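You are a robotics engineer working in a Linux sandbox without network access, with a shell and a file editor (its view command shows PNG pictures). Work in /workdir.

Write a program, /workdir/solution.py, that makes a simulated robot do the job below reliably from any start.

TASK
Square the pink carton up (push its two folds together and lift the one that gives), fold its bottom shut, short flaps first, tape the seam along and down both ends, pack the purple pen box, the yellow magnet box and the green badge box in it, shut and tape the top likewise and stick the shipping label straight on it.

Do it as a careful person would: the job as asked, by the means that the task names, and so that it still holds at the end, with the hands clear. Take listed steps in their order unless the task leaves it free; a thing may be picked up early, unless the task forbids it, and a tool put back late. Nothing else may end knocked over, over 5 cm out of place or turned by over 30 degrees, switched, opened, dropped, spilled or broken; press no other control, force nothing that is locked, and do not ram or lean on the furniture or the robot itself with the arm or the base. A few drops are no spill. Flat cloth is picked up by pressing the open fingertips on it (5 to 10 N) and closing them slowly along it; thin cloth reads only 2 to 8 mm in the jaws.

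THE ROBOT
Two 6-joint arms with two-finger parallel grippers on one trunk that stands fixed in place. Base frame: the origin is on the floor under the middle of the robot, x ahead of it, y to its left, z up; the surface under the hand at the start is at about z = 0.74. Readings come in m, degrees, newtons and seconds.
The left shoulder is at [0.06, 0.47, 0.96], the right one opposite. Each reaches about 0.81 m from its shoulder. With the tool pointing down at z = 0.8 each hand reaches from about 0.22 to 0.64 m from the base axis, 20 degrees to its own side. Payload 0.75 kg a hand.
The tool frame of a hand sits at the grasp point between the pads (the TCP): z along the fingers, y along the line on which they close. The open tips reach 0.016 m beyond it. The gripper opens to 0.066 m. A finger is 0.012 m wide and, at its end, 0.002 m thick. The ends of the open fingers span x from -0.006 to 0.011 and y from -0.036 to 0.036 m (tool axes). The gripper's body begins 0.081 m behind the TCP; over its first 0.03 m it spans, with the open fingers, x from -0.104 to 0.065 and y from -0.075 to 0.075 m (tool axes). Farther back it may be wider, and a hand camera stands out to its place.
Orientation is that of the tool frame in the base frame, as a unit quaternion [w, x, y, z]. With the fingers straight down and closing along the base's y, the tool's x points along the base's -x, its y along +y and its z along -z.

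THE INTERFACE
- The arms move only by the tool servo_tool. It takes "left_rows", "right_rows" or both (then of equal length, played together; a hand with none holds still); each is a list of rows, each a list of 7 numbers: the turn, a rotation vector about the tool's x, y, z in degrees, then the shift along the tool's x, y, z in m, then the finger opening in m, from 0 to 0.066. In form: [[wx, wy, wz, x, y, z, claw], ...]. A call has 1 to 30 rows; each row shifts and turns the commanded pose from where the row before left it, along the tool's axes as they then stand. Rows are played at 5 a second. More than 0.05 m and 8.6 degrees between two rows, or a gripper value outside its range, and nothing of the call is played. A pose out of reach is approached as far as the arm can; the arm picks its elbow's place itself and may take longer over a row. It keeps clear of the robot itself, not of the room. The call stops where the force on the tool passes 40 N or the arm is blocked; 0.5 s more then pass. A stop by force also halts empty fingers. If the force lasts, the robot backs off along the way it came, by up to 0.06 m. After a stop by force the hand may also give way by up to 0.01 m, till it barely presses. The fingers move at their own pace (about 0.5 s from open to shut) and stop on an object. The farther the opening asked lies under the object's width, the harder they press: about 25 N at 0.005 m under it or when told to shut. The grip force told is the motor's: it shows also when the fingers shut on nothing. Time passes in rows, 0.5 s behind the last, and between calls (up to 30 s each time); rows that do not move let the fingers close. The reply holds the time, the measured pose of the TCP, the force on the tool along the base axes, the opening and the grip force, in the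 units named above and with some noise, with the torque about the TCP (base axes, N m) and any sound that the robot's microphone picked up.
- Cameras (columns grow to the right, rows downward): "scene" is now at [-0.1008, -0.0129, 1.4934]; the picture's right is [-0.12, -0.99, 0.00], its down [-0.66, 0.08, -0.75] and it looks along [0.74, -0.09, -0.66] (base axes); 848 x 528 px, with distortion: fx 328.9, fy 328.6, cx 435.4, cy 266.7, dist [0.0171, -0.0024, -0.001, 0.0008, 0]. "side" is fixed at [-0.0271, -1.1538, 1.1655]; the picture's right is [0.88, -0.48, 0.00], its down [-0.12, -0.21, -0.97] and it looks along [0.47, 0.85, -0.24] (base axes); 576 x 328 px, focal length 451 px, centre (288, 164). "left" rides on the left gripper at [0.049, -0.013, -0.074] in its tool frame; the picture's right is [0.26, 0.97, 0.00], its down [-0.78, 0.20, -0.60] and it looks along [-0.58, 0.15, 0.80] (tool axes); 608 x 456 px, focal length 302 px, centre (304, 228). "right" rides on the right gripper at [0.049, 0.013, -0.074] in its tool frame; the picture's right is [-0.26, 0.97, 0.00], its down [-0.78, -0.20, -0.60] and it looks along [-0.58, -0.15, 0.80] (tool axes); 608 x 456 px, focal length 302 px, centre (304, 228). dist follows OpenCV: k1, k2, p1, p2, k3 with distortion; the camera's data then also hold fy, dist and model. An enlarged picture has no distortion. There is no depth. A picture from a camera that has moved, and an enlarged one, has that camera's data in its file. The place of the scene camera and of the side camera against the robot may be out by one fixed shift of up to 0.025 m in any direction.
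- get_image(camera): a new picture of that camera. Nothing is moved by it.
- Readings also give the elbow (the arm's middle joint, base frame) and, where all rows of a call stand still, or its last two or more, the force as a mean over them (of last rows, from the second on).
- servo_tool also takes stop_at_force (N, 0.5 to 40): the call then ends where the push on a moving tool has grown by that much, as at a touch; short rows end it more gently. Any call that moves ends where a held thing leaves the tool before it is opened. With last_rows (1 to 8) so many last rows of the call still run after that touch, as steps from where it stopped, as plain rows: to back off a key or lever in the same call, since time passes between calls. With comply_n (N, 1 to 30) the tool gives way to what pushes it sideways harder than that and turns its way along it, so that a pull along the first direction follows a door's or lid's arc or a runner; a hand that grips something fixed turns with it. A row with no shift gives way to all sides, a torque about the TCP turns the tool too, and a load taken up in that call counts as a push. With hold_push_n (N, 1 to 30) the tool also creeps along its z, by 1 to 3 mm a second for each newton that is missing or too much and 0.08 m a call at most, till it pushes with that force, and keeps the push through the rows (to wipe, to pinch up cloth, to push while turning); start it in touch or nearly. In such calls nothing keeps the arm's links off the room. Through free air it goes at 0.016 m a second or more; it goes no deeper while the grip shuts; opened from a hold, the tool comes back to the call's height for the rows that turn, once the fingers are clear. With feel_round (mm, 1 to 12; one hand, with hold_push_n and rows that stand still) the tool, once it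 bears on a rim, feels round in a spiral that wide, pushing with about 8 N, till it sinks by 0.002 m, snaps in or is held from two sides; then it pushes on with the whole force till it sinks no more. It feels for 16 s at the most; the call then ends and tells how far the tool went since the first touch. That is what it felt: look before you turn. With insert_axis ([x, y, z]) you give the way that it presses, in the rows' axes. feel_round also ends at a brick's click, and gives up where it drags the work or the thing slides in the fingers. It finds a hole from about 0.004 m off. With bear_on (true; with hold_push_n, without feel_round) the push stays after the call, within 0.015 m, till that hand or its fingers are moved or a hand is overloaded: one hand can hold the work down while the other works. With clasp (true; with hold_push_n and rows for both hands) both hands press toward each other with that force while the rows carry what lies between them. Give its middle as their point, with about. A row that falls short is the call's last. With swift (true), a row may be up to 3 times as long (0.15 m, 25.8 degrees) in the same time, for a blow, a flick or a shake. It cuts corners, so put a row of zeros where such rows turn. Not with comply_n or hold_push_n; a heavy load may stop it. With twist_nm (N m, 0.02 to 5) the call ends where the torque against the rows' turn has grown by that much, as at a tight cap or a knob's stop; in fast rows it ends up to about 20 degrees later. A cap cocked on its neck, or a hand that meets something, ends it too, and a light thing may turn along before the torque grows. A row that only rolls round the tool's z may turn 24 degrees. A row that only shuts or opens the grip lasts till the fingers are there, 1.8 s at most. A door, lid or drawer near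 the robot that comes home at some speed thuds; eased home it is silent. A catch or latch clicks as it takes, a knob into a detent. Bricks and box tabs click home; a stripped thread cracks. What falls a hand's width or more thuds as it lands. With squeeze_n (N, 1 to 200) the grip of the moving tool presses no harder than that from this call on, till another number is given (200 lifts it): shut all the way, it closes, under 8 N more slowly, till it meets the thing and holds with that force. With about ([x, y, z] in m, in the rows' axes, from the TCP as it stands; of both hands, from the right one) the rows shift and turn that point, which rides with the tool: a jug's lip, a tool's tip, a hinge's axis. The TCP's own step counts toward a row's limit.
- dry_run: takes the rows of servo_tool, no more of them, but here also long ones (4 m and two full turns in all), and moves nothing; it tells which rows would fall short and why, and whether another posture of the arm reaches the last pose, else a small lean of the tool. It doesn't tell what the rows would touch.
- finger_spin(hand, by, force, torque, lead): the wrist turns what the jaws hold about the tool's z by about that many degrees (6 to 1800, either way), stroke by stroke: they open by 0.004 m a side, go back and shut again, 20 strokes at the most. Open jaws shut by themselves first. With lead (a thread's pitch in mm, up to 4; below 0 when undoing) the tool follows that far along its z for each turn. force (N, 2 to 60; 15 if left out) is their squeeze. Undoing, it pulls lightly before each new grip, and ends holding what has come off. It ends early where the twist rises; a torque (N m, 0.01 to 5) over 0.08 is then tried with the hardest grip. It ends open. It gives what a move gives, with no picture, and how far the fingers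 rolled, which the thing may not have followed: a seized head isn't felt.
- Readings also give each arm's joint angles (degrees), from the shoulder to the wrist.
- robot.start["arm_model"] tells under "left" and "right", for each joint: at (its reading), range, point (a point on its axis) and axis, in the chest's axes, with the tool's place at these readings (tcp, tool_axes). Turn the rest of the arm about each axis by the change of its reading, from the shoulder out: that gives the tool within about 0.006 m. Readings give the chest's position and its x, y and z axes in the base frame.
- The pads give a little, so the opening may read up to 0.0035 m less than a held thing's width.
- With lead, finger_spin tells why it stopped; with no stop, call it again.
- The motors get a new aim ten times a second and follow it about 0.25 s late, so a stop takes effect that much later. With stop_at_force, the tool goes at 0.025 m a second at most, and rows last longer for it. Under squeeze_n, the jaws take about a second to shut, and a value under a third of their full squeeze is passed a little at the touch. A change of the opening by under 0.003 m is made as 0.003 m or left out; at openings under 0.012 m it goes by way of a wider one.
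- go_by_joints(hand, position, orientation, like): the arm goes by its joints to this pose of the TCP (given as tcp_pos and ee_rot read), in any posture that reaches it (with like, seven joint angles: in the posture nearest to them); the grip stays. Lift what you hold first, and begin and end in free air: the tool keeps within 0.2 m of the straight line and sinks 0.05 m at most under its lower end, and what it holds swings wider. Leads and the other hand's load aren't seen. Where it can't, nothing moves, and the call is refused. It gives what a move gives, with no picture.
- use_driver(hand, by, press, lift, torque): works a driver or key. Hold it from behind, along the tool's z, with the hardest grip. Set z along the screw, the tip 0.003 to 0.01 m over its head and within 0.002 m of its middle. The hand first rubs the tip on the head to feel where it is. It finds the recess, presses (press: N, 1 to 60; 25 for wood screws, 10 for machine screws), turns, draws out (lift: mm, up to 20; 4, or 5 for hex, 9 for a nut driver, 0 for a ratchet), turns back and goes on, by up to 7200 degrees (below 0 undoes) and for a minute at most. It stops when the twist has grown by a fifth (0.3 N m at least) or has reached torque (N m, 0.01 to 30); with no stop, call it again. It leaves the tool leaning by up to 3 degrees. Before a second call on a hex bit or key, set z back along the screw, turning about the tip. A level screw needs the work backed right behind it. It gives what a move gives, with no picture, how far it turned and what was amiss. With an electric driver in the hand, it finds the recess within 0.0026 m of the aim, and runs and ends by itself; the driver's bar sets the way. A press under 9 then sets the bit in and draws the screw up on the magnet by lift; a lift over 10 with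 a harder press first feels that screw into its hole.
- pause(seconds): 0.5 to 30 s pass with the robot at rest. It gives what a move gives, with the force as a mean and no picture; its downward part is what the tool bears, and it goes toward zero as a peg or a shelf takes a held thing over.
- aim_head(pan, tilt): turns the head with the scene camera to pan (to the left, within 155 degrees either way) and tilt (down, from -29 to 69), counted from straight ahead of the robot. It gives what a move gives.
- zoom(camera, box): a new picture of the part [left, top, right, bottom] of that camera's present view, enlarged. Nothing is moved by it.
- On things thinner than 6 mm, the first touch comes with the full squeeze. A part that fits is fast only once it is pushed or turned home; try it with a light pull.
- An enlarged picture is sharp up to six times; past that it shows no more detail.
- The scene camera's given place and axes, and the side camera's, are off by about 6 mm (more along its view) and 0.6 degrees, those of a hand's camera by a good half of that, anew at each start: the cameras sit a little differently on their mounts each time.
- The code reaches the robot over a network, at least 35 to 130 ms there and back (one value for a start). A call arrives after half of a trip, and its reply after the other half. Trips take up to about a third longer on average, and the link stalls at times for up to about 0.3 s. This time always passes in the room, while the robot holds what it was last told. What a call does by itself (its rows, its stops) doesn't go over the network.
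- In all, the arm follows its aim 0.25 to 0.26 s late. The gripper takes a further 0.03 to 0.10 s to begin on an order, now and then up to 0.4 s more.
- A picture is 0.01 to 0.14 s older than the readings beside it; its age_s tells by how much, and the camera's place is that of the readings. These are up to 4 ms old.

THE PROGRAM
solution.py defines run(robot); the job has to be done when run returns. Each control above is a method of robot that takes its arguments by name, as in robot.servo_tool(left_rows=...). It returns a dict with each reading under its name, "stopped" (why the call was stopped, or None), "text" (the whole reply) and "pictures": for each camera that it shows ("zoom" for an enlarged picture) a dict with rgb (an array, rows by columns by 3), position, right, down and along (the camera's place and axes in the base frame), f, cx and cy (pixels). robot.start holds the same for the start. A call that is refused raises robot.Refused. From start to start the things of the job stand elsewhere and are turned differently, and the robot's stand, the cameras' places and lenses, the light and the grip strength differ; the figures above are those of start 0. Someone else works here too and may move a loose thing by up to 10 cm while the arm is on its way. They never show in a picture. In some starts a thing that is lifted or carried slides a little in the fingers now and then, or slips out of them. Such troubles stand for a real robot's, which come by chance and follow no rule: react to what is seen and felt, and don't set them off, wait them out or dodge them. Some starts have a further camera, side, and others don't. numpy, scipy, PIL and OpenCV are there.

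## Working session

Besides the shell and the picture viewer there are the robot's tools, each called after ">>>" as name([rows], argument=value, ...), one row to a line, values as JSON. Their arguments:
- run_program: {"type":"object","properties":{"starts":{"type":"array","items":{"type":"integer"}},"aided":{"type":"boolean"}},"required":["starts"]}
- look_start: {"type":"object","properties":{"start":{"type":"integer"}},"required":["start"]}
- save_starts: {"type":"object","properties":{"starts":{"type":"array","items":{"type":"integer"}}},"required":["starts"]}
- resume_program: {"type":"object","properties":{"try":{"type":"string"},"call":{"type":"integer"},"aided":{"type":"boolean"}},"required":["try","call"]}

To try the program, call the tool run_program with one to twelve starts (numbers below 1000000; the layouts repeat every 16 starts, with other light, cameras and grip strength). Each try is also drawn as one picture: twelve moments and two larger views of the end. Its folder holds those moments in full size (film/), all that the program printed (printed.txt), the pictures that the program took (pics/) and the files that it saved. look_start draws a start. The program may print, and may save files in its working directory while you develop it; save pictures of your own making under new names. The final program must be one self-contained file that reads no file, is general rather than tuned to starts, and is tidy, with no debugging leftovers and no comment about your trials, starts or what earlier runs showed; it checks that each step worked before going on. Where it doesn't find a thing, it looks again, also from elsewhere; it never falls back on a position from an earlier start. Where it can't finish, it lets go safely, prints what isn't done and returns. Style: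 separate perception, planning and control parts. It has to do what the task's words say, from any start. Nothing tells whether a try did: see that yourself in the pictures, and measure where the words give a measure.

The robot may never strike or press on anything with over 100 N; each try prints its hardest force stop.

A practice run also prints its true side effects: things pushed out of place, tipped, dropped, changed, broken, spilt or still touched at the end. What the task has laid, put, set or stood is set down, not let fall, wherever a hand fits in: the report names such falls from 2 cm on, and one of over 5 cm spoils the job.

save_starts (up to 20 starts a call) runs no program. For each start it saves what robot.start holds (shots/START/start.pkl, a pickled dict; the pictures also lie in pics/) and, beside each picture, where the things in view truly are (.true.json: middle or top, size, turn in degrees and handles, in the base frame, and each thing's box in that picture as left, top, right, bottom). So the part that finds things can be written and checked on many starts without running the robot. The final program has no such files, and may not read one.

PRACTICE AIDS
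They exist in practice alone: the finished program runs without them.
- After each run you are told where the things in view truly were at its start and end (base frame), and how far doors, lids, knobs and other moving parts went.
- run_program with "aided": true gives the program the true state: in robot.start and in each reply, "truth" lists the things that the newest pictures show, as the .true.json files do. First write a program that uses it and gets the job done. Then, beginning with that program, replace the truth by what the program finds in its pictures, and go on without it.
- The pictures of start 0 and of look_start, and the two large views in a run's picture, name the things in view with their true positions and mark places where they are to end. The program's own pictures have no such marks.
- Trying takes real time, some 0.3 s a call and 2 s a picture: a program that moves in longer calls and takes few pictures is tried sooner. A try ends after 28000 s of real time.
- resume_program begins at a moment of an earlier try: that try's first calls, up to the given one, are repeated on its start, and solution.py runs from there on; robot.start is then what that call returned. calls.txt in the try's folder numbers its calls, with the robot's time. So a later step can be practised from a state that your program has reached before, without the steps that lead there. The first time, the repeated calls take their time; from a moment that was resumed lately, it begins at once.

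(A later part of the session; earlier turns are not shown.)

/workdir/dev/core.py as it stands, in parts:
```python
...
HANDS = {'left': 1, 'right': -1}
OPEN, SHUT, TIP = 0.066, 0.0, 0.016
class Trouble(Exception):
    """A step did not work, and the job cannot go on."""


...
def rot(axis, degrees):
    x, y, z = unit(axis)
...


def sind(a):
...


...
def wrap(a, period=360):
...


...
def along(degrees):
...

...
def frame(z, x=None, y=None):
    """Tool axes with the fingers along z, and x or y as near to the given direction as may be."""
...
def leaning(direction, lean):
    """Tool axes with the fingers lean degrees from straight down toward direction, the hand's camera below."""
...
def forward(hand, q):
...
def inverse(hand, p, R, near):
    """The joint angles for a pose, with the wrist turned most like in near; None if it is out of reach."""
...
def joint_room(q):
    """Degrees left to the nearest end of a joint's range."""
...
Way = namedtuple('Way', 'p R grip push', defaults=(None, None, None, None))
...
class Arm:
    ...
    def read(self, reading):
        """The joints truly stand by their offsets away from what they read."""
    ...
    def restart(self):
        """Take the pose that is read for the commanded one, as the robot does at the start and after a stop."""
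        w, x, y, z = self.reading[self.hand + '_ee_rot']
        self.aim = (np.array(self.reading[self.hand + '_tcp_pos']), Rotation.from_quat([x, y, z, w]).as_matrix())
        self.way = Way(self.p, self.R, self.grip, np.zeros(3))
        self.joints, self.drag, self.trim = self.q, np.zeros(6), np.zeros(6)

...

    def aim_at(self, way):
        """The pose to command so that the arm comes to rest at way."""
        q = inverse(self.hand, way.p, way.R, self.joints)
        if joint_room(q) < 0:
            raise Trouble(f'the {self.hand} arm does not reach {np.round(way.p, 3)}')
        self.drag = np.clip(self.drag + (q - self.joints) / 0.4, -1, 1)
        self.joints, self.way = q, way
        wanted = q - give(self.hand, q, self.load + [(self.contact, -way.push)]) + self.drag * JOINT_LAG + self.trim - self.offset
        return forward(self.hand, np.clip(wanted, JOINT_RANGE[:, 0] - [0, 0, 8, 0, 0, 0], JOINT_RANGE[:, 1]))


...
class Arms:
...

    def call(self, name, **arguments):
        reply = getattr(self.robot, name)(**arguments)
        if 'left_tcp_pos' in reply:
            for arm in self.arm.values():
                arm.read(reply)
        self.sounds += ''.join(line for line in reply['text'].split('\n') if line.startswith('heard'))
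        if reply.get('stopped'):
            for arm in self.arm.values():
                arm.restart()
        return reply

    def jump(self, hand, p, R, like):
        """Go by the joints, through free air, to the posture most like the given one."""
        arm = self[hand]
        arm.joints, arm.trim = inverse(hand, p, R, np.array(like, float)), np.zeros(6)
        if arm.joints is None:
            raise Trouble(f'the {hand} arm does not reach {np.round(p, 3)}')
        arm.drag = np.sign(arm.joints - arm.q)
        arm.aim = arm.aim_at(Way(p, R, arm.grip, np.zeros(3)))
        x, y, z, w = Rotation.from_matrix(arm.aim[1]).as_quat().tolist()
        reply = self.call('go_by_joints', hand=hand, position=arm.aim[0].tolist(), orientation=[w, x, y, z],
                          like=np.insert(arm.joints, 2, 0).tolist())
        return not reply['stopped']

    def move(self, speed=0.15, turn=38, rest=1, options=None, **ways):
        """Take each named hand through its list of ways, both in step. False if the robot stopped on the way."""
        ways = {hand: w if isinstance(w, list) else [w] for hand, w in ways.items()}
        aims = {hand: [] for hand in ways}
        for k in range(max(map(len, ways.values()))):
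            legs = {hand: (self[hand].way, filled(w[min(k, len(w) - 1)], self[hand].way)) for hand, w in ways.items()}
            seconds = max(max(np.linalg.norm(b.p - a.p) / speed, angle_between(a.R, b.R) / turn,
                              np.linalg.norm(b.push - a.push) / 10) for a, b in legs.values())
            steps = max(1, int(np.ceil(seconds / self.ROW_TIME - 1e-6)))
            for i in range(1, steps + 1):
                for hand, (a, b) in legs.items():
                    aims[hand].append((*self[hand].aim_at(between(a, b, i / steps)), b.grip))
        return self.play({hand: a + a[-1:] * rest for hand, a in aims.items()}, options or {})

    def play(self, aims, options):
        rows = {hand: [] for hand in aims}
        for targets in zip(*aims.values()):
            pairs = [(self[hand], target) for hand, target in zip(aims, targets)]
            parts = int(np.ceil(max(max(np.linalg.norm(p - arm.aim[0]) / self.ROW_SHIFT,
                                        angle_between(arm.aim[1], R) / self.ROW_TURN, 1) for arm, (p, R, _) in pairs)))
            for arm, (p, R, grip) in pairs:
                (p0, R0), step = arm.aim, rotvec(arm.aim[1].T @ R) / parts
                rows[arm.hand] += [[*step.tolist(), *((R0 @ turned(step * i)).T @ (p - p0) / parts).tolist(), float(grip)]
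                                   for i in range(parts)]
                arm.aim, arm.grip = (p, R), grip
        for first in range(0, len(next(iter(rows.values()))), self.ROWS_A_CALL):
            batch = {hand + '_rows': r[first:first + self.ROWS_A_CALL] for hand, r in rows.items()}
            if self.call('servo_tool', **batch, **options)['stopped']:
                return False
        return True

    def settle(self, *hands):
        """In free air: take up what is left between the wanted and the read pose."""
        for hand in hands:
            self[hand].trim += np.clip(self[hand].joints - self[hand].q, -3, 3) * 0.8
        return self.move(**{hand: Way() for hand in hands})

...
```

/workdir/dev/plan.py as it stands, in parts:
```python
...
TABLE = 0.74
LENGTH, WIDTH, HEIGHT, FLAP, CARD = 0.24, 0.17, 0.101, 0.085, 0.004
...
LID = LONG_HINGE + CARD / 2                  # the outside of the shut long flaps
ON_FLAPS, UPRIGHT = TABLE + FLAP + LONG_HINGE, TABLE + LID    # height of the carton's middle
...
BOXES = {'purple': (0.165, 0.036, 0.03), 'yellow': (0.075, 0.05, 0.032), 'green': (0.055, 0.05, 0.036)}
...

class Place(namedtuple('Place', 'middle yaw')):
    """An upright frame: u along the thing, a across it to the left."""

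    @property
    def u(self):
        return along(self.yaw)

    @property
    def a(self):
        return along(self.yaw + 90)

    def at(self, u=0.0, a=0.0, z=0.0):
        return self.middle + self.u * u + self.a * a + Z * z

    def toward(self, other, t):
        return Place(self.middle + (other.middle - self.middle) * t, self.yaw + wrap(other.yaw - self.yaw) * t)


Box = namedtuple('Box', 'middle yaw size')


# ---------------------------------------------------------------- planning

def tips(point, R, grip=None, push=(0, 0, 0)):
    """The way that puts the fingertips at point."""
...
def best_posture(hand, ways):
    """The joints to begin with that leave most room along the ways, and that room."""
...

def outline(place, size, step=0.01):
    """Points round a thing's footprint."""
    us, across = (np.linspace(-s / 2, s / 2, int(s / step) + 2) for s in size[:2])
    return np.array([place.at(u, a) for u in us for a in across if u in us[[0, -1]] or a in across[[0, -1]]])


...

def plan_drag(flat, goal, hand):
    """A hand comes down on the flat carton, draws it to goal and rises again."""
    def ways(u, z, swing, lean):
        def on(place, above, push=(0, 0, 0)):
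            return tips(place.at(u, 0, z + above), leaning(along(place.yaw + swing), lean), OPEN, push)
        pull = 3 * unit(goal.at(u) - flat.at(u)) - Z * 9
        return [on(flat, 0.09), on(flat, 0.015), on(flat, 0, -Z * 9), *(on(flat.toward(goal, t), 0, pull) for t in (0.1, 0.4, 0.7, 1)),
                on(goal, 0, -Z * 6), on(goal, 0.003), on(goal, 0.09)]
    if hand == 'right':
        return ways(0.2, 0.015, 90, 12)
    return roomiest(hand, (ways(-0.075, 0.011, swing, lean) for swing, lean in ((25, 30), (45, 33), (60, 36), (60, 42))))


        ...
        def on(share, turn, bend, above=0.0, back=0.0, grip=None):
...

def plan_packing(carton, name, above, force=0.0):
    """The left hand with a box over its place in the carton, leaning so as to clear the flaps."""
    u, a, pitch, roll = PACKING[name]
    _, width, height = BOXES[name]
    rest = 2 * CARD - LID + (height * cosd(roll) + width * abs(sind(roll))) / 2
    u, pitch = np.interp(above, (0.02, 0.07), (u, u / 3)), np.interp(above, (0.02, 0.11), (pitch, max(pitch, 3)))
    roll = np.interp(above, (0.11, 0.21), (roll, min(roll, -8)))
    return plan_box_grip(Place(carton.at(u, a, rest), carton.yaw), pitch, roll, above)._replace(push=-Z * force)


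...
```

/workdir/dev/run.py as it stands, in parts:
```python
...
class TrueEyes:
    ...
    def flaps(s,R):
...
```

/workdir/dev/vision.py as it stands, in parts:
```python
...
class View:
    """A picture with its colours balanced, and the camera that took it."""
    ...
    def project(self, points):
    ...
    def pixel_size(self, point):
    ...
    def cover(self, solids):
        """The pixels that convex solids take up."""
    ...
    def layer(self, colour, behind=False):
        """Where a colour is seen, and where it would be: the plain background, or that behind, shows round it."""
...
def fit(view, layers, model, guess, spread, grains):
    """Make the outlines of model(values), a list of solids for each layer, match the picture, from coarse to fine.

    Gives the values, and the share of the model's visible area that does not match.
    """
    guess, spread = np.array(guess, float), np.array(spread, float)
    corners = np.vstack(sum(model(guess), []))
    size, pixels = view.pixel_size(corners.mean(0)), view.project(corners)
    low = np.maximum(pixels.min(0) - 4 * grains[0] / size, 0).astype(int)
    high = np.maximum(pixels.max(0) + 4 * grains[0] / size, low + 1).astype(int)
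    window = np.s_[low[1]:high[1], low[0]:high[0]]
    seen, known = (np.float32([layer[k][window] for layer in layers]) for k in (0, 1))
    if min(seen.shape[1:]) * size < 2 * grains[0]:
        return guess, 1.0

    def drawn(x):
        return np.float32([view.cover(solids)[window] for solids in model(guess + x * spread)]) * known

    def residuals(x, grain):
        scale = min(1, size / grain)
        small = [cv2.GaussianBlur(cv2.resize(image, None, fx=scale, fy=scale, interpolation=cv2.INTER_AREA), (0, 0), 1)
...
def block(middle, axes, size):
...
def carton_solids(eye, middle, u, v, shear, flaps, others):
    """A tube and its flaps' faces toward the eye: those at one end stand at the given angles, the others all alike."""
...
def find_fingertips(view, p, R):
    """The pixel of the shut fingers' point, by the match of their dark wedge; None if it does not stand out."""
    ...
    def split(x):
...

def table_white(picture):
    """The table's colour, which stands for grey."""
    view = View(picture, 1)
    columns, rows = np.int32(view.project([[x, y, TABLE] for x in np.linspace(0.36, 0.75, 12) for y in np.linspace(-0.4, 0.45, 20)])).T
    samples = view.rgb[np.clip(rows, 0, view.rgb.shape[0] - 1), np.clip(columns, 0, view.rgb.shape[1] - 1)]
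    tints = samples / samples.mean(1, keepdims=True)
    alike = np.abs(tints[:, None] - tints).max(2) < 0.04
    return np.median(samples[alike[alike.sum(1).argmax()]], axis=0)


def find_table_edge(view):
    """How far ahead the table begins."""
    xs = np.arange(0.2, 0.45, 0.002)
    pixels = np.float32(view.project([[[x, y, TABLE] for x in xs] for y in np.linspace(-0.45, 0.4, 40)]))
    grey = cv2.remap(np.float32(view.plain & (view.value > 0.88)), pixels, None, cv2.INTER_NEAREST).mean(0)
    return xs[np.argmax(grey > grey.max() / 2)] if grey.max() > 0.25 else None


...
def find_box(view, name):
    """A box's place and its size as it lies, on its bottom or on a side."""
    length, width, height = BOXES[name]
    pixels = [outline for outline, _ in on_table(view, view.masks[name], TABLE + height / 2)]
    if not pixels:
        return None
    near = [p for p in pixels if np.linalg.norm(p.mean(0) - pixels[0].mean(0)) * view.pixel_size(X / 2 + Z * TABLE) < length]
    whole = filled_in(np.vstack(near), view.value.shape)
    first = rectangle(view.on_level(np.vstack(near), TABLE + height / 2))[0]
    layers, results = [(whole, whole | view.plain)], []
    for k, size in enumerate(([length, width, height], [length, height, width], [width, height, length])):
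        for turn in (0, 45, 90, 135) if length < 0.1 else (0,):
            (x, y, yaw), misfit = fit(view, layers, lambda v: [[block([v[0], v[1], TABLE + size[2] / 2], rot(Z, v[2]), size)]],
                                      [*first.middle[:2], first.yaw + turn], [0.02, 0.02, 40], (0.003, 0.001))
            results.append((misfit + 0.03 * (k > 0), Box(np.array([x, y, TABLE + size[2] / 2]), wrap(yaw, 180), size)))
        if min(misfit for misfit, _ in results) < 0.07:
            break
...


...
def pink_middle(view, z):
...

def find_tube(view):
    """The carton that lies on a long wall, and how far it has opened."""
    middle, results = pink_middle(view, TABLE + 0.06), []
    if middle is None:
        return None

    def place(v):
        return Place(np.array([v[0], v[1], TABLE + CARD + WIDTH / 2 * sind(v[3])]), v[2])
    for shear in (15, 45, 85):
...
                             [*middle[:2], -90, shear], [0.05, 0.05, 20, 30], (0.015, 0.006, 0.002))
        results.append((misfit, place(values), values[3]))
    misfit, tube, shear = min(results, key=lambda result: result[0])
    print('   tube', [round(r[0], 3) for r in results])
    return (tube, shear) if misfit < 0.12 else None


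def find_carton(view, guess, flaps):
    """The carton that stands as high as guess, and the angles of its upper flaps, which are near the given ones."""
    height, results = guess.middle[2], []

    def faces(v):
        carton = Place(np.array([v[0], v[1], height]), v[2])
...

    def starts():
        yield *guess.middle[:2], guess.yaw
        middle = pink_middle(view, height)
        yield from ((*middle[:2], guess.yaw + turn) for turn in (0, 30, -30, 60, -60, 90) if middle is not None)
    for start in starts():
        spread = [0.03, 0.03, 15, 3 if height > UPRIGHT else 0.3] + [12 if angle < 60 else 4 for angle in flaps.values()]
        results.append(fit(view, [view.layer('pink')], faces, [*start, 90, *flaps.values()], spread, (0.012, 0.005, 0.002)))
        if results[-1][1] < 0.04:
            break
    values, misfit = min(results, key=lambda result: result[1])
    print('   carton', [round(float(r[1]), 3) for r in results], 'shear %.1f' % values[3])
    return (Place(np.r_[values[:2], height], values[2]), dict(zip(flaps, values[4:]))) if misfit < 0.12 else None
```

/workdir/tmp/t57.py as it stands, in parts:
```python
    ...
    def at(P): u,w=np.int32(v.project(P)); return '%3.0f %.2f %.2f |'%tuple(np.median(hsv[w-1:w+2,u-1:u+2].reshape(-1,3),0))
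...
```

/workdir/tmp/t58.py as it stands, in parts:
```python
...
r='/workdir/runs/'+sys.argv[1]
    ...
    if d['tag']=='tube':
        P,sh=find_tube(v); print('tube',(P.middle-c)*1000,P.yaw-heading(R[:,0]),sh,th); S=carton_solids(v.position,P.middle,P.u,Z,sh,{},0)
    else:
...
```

```bash
cd /workdir; dev/snap.sh; python3 - <<'EOF'
s=open('dev/core.py').read()
s=s.replace('''    """A step did not work, and the job cannot go on."""
''','''    """A step did not work."""


def require(condition, trouble):
    if not condition:
        raise Trouble(trouble)
''')
old=s[s.index("    def call(self, name"):s.index("    def move(self, speed")]
s=s.replace(old,'''    def call(self, name, **arguments):
        """Use a control of the robot. No move is meant to end in a stop."""
        try:
            reply = getattr(self.robot, name)(**arguments)
        except self.robot.Refused as refusal:
            for arm in self.arm.values():
                arm.aim = arm.accepted
            raise Trouble(f'the robot refused: {refusal}')
        for arm in self.arm.values():
            if arm.hand + '_tcp_pos' in reply:
                arm.read(reply)
            if reply.get('stopped'):
                arm.restart()
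            arm.accepted = arm.aim
        self.sounds += ''.join(line for line in reply['text'].split('\\n') if line.startswith('heard'))
        require(not reply.get('stopped'), reply.get('stopped'))
        return reply

    def jump(self, hand, p, R, like):
        """Go by the joints, through free air, to the posture most like the given one."""
        arm = self[hand]
        posture = inverse(hand, p, R, np.array(like, float))
        require(posture is not None, f'the {hand} arm does not reach {np.round(p, 3)}')
        arm.joints, arm.trim, arm.drag = posture, np.zeros(6), np.sign(posture - arm.q)
        arm.aim = arm.aim_at(Way(p, R, arm.grip, np.zeros(3)))
        x, y, z, w = Rotation.from_matrix(arm.aim[1]).as_quat().tolist()
        self.call('go_by_joints', hand=hand, position=arm.aim[0].tolist(), orientation=[w, x, y, z], like=np.insert(posture, 2, 0).tolist())

''')
s=s.replace("both in step. False if the robot stopped on the way.","both in step.")
s=s.replace("        return self.play(","        self.play(")
s=s.replace('''            if self.call('servo_tool', **batch, **options)['stopped']:
                return False
        return True
''','''            self.call('servo_tool', **batch, **options)
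''')
s=s.replace("        return self.move(","        self.move(")
s=s.replace("        self.aim = (np.array(self.reading","        self.aim = self.accepted = (np.array(self.reading")
s=s.replace('''        if joint_room(q) < 0:
            raise Trouble(f'the {self.hand} arm does not reach {np.round(way.p, 3)}')
''','''        require(joint_room(q) >= 0, f'the {self.hand} arm does not reach {np.round(way.p, 3)}')
''')
s=s.replace('''        self.way = Way(self.p, self.R, self.grip, np.zeros(3))
        self.joints, self.drag''','''        self.replan()

    def replan(self):
        """Let the next move begin where the arm is."""
        self.way = Way(self.p, self.R, self.grip, np.zeros(3))
        self.joints, self.drag''')
s=s.replace('''    def aim_at(self, way):''','''    @property
    def miss(self):
        """How far the tip is from where it was to be."""
        return self.tip - self.way.p - self.way.R @ self.contact

    def aim_at(self, way):''')
open('dev/core.py','w').write(s)

s=open('dev/plan.py').read()
s=s.replace('''class Place(namedtuple('Place', 'middle yaw')):
    """An upright frame: u along the thing, a across it to the left."""
''','''class Place(namedtuple('Place', 'middle yaw size', defaults=[None])):
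    """An upright frame: u along the thing, a across it to the left."""
''')
s=s.replace('''Box = namedtuple('Box', 'middle yaw size')


''','')
s=s.replace('''wrap(other.yaw - self.yaw) * t)
''','''wrap(other.yaw - self.yaw) * t)

    def near(self, other, distance, turn, period=360):
        return np.linalg.norm(other.middle - self.middle) < distance and abs(wrap(other.yaw - self.yaw, period)) < turn
''')
old=s[s.index("def outline(place"):s.index("def plan_drag")]
s=s.replace(old,'''def plan_showing(hand, eye):
    """Postures in which the shut fingers show their point to the eye."""
    s = HANDS[hand]
    for x, y, z, toward, lean in ((0.4, 0.32, 0.85, 180, 20), (0.32, 0.3, 0.93, -70, 80), (0.52, 0.3, 0.87, -90, 45),
                                  (0.42, 0, 0.85, -90, 35), (0.43, -0.01, 0.96, -112, 85), (0.3, 0.05, 1, -95, 45),
                                  (0.36, 0.2, 0.86, 90, 35), (0.46, 0.2, 0.93, -10, 88), (0.3, -0.1, 0.94, -25, 88)):
        point = np.array([x, s * y, z])
        yield tips(point, frame(leaning(along(s * toward), lean) @ Z, x=eye - point), SHUT)


def outline(place, step=0.01):
    """Points round a thing's footprint."""
    us, across = (np.linspace(-s / 2, s / 2, int(s / step) + 2) for s in place.size[:2])
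    return np.array([place.at(u, a) for u in us for a in across if u in us[[0, -1]] or a in across[[0, -1]]])


def distance_to(points, places):
    """How far the nearest of the points lies from the things' footprints."""
    return min(np.linalg.norm(np.maximum(np.abs((points - place.middle) @ np.array([place.u, place.a]).T)
                                         - np.array(place.size[:2]) / 2, 0), axis=1).min() for place in places)


def plan_box_grip(box, pitch, roll=0.0, above=0.0, grip=None):
    """The fingertips on both long sides of a box."""
    return tips(box.at(z=above), rot(box.u, roll) @ leaning(box.u, pitch), grip)


def choose_box_grip(box, others, pitch):
    """The box's frame turned to suit the left hand, and the hand's pitch and roll: as near to upright as it reaches."""
    best = None
    for turn in range(0, 360, 90 if box.size[0] < OPEN - 0.01 else 180):
        place = box._replace(yaw=wrap(box.yaw + turn))
        crowded = max(0, 0.015 - distance_to(np.array([place.at(u, a) for u in (-0.012, 0.012) for a in (-0.045, 0.045)]), others))
        for more in (0, 8, -8, 16, -16, 24, -24, 36, -36):
            for roll in (0, 5, -5, 10, -10, 20, -20):
                ways = [plan_box_grip(place, pitch + more, roll, above) for above in (0.09, 0)]
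                cost = abs(more) + 3 * abs(roll) + abs(wrap(place.yaw + 30)) / 10 + 4000 * crowded + 15 * (turn % 180 > 0)
                if (best is None or cost < best[0]) and best_posture('left', ways)[1] > 8:
                    best = cost, place, pitch + more, roll
    require(best is not None, 'a box is out of reach')
    return best[1:]


def plan_parking(box, others):
    """The nearest free place to the left of the work."""
    places = [Place(np.array([x, y, box.middle[2]]), -15, box.size) for x in (0.38, 0.42, 0.46, 0.5) for y in np.arange(0.27, 0.43, 0.025)]

    def cost(place):
        crowded = max(0, 0.045 - distance_to(outline(place), others))
        return np.linalg.norm(place.middle - box.middle) + 20 * crowded + 5 * max(0, 0.36 - place.at(-box.size[0] / 2)[0])
    return min(places, key=cost)


''')
s=s.replace('''def plan_packing(carton, name, above, force=0.0):''','''def plan_packing(carton, name, size, above, force=0.0):''').replace("    _, width, height = BOXES[name]\n    rest","    _, width, height = size\n    rest")
open('dev/plan.py','w').write(s)

s=open('dev/vision.py').read()
s=s.replace("Box(np.array([x, y, TABLE + size[2] / 2])","Place(np.array([x, y, TABLE + size[2] / 2])")
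s=s.replace('''    low = np.maximum(pixels.min(0) - 4 * grains[0] / size, 0).astype(int)
    high = np.maximum(pixels.max(0) + 4 * grains[0] / size, low + 1).astype(int)
''','''    low = np.maximum(pixels.min(0) - 0.05 / size, 0).astype(int)
    high = np.maximum(pixels.max(0) + 0.05 / size, low + 1).astype(int)
''').replace("* size < 2 * grains[0]:","* size < 0.04:")
old=s[s.index("def table_white"):s.index("def find_table_edge")]
s=s.replace(old,'''def table_white(picture):
    """The colour of the table, which fills most of the picture and stands for grey."""
    samples = cv2.resize(np.float32(picture['rgb']), (32, 20), interpolation=cv2.INTER_AREA).reshape(-1, 3) + 1
    looks = np.log(samples) - np.log(samples).mean(1, keepdims=True) * 0.75
    alike = np.abs(looks[:, None] - looks).max(2) < 0.04
    return np.median(samples[alike[alike.sum(1).argmax()]], axis=0)


''')
old=s[s.index("def find_tube"):]
s=s.replace(old,'''def find_tube(view):
    """The misfit of a carton that lies on a long wall, its place, and how far it has opened."""
    middle, results = pink_middle(view, TABLE + 0.06), []
    if middle is None:
        return None

    def place(v):
        return Place(np.array([v[0], v[1], TABLE + CARD + WIDTH / 2 * sind(v[3])]), v[2])
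    for yaw, shear in ((-90, 85), (-90, 45), (-90, 15), (-65, 85), (-115, 85), (-40, 85)):
        values, misfit = fit(view, [view.layer('pink')], lambda v: [carton_solids(view.position, place(v).middle, place(v).u, Z, v[3], {}, 0)],
                             [*middle[:2], yaw, shear], [0.05, 0.05, 20, 30], (0.015, 0.006, 0.002))
        results.append((misfit, place(values), values[3]))
        if misfit < 0.025:
            break
    print('   tube', [(round(float(r[0]), 3), round(r[2])) for r in results])  # dev
    best = min(results, key=lambda result: result[0])
    return best if best[0] < 0.12 else None


def find_carton(view, guess, flaps):
    """The misfit of a carton that stands as high as guess, its place, and the angles of its upper flaps."""
    height, layers, results = guess.middle[2], [view.layer('pink')], []
    spread = [0.03, 0.03, 15, 3 if height > UPRIGHT else 0.3, 12, 12, 12, 12]

    def solids(v):
        carton = Place(np.array([v[0], v[1], height]), v[2])
        return [carton_solids(view.position, carton.middle, carton.u, carton.a, v[3], dict(zip(flaps, v[4:])), 0 if height > UPRIGHT else 90)]

    middle = pink_middle(view, height)
    if middle is None:
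        return None
    for start, turn in [(guess.middle, 0)] + [(middle, turn) for turn in (0, 30, -30, 60, -60, 90)]:
        values, misfit = fit(view, layers, solids, [*start[:2], guess.yaw + turn, 90, *flaps.values()], spread, (0.012, 0.005))
        for k in range(4, 8):
            for angle in (-20, 0, 30, 55, 90):
                trial, less = fit(view, layers, solids, np.r_[values[:k], angle, values[k + 1:]], spread, ())
                if less < misfit - 0.005:
                    values, misfit = trial, less
        results.append(fit(view, layers, solids, values, spread, (0.005, 0.002)))
        if results[-1][1] < 0.05:
            break
    values, misfit = min(results, key=lambda result: result[1])
    print('   carton', [round(float(r[1]), 3) for r in results], np.round(values[:2] * 1000), np.round(values[2:]))  # dev
    carton = Place(np.r_[values[:2], height], values[2], (LENGTH + 2 * CARD, WIDTH + 2 * CARD))
    return (misfit, carton, dict(zip(flaps, values[4:]))) if misfit < 0.12 else None


def find_packed(view, carton, name):
    """True if the box shows in the carton's mouth; else its place on the table."""
    mouth = view.cover([block(carton.at(z=LID + FLAP / 2), rot(Z, carton.yaw), [LENGTH, WIDTH, FLAP])]) > 0
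    inside, area = view.masks[name] & mouth, view.pixel_size(carton.middle) ** 2
    if cv2.morphologyEx(np.uint8(inside), cv2.MORPH_OPEN, np.ones((3, 3))).sum() * area > max(4e-5, view.masks[name].sum() * area / 2):
        return True
    return find_box(view, name)


def measure_tape(view, carton):
    """The share of the seam that lies under tape, and how far the tape runs down the near end."""
    def taped(points):
        return cv2.remap(np.uint8(view.masks['orange']), np.float32(view.project(points)), None, cv2.INTER_NEAREST).mean(1) > 0.6

    across = np.linspace(-0.015, 0.015, 7)
    seam = taped([[carton.at(u, a, LID) for a in across] for u in np.arange(-0.112, 0.113, 0.004)])
    end = taped([[carton.at(-LENGTH / 2 - CARD, a, LID - down) for a in across] for down in np.arange(0.01, 0.08, 0.002)])
    return seam.mean(), 0.01 + 0.002 * np.argmin(np.r_[end, False])


class Eyes:
    """Finds things with the head's camera and, where that fails, from elsewhere."""

    WHOLE = (np.array([0.48, -0.08, TABLE]), 0.38)
    OPEN_FLAPS = {'left': -15, 'right': -15, 'near': 0, 'far': 0}

    def __init__(self, arms):
        self.arms, self.correction, self.pan = arms, np.zeros(6), None

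    def turn_head(self, pan):
        if pan != self.pan:
            self.arms.call('aim_head', pan=pan, tilt=50)
            self.pan, self.overview = pan, self.arms.call('get_image', camera='scene')['pictures']['scene']

    def zoom(self, point, half):
        """A picture that reaches half above and below a point."""
        whole = View(self.overview, 255, self.correction)
        size = np.array(whole.value.shape[::-1])
        reach = size * min(half / whole.pixel_size(point) / size[1], 0.49)
        middle = np.clip(whole.project(point), reach, size - reach)
        return self.arms.call('zoom', camera='scene', box=np.int32([middle - reach, middle + reach]).ravel().tolist())['pictures']['zoom']

    def view(self, point, half):
        self.turn_head(0)
        return View(self.zoom(point, half), self.white, self.correction)

    def hand_view(self, hand):
        arm = self.arms[hand]
        picture, (p, R) = self.arms.call('get_image', camera=hand)['pictures'][hand], forward(hand, arm.q - arm.offset)
        placed = {key: arm.R @ R.T @ picture[key] for key in ('right', 'down', 'along')}
        return View({**picture, **placed, 'position': arm.p + arm.R @ R.T @ (picture['position'] - p)}, table_white(picture))

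    def views(self, point, half):
        yield self.view(point, half)
        for pan in (0, 20, -20):
            self.turn_head(pan)
            yield View(self.zoom(*self.WHOLE), self.white, self.correction)
        yield from map(self.hand_view, HANDS)

    def find(self, what, finder, point=WHOLE[0], half=WHOLE[1]):
        found = next((found for found in map(finder, self.views(point, half)) if found is not None), None)
        require(found is not None, f'the {what} is not to be seen')
        return found

    def balance(self):
        self.turn_head(0)
        self.white = table_white(self.zoom(*self.WHOLE))

    def sighting(self, hand):
        """The view and the pixel of a hand's shut fingertips, with its joints as they read."""
        arm = self.arms[hand]
        view = self.view(arm.tip, 0.11)
        pixel = find_fingertips(view, arm.p, arm.R)
        return [] if pixel is None else [(view, hand, arm.q, pixel)]

    def boxes(self, names):
        view = self.view(*self.WHOLE)
        return {name: find_box(view, name) or self.find(f'{name} box', lambda view: find_box(view, name)) for name in names}

    def carton(self, guess, flaps):
        return self.find('carton', lambda view: find_carton(view, guess, flaps), guess.at(z=0.01), 0.22)[1:]
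''')
open('dev/vision.py','w').write(s)
EOF
cd tmp; python3 t57.py | cut -c1-60;  sed -i 's/P,sh=find_tube/_,P,sh=find_tube/; s/Q,A=res/_,Q,A=res/' t58.py; python3 t58.py 089_start2 | paste - - | cut -c1-230
```

```text
_start1 [177. 163. 147.] floor  30 0.38 0.44 | y  47 0.37 1.
start13 [198. 189. 166.] floor  30 0.38 0.44 | y  48 0.54 1.
start14 [136. 137. 129.] floor  31 0.39 0.42 | y  38 0.16 1.
_start3 [112. 109. 101.] floor  31 0.43 0.42 | y  33 0.08 1.
start20 [145. 138. 131.] floor  30 0.40 0.42 | y  48 0.73 1.
start23 [139. 134. 119.] floor  30 0.41 0.43 | y  47 0.74 1.
start26 [126. 126. 119.] floor  31 0.41 0.43 | y  47 0.60 1.
start28 [161. 148. 128.] floor  28 0.40 0.46 | y  47 0.73 1.
[  5.4 -12.7   0.    0.    0.    0. ]	   tube [(0.02, 91)]
tube [-1.9  0.8  0.5] -0.7898120639016923 91.49715927310545 90.0	   carton [0.006] [403. -78.] [-75.  92.   4.   1.  -0.   2.]
       [ 2.6 -1.   0.2] yaw 0.1 th 92 [ 3.7  1.2 -0.3  1.6] [-15.   1.  -1.  -0.] 0.5s	   carton [0.021] [401. -50.] [-78.  92. -17. -20.  -2.   0.]
       [ 2.  -0.9  0.2] yaw 0.3 th 92 [-17.5 -19.8  -2.4   0.4] [-15.  -17.5  -1.   -0. ] 0.4s	   carton [0.025] [401. -51.] [-78.  89. -17. -20.  -1.  94.]
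       [ 2.  -0.3  0.5] yaw 0.3 th 90 [-16.6 -20.2  -0.9  93.9] [-15.  -17.5   0.   96.1] 0.4s	   carton [0.034] [ 388. -102.] [-26.  85. -13. -18.  90.  90.]
       [-1.8  1.2  0.2] yaw -0.4 th 88 [-13.  -18.3  90.   89.6] [-15.  -17.6  94.3  95.8] 0.5s	   carton [0.042] [369. -89.] [-27.  87. -11.  90.  90.  90.]
       [1.  3.5 0.2] yaw -0.1 th 90 [-10.7  90.3  90.   90.4] [-14.9  90.6 126.8  95.6] 0.5s	   carton [0.032] [369. -90.] [-26.  90.  93.  92.  90.  90.]
       [ 1.  -0.9  0.2] yaw 1.2 th 90 [92.6 92.4 90.  90.2] [90.6 90.6 96.  95.7] 0.3s	   carton [0.053, 0.053, 0.053, 0.055, 0.239, 0.052, 0.301] [366. -91.] [-26.  87.  98.  92.  90.  89.]
       [-0.6  0.   0.4] yaw 0.7 th 90 [98.  91.7 90.  89.1] [90.7 90.7 98.  98.2] 3.2s	   carton [0.01] [394.  -5.] [-20.  90.   3.  -0.   3.   4.]
       [ 2.7 -0.5  1.9] yaw -0.0 th 90 [ 2.6 -0.5  3.4  3.8] [ 0.7 -0.7  0.   0. ] 0.4s	   carton [0.012] [386.  22.] [-22.  90. -17. -26.   0.   4.]
       [ 2.2 -1.4  1.9] yaw -0.5 th 90 [-16.7 -25.6   0.3   3.5] [-18.6 -25.1   0.    0. ] 0.4s	   carton [0.012] [386.  22.] [-22.  90. -16. -26.   1.   3.]
       [ 2.1 -1.1  1.9] yaw -0.5 th 90 [-16.4 -26.    1.    3.3] [-18.6 -25.1   0.    0. ] 0.4s	   carton [0.013] [386.  22.] [-22.  90. -16. -26.   2.   3.]
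       [ 2.1 -1.2  1.9] yaw -0.5 th 90 [-16.3 -26.1   1.8   3.4] [-18.6 -25.1   0.    0. ] 0.5s	   carton [0.013] [386.  22.] [-22.  90. -17. -26.   1.   3.]
       [ 2.1 -1.1  1.9] yaw -0.5 th 90 [-16.5 -26.1   1.1   3.4] [-18.6 -25.1   0.    0. ] 0.5s	   carton [0.018] [418. -60.] [-70.  90. -11. -21.   1.   3.]
       [ 2.  -1.9  1.6] yaw -0.1 th 90 [-11.3 -21.    0.6   2.9] [-15.  -19.    0.    1.2] 0.5s	   carton [0.026] [417. -58.] [-70.  90. -11. -21.   9.  94.]
       [ 1.  -0.8  1.6] yaw 0.0 th 90 [-11.2 -21.2   8.8  94.1] [-15.  -19.    0.   95.8] 0.5s	   carton [0.029] [ 390. -111.] [-25.  90. -13. -20.   0.  90.]
       [-1.3 -0.3  1.5] yaw -0.5 th 90 [-12.6 -19.6   0.   89.7] [-15.  -19.9   0.   95.6] 0.4s	   carton [0.067, 0.067, 0.067, 0.067, 0.184, 0.181, 0.183] [371. -98.] [-23.  90. -12.  92.  90.  90.]
       [-0.4  1.5  1.2] yaw 0.0 th 90 [-11.6  91.5  90.   90. ] [-14.   90.6 125.5  95.1] 3.3s	   carton [0.034] [369. -99.] [-22.  90.  91.  91.  90.  90.]
       [-0.7 -0.2  1.2] yaw 0.4 th 90 [90.6 90.6 90.  90. ] [90.3 90.3 90.  95.1] 0.3s	   carton [0.051, 0.053, 0.052, 0.056, 0.435, 0.054, 0.43] [368. -99.] [-21.  90.  16.  91.  90.  90.]
       [-0.9 -0.6  1.5] yaw 0.5 th 90 [15.7 91.  90.  89.9] [-15.   90.5   0.   95.1] 2.7s	
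```

```bash
cd /workdir; wc -l dev/*.py
```

```text
   108 dev/bot.py
    30 dev/cam.py
    25 dev/cart.py
   289 dev/core.py
    96 dev/geo.py
    22 dev/gunx.py
   433 dev/job.py
    46 dev/kin.py
    38 dev/lab.py
   376 dev/plan.py
    87 dev/run.py
    14 dev/sheet.py
    15 dev/tp.py
   436 dev/vision.py
  2015 total
```

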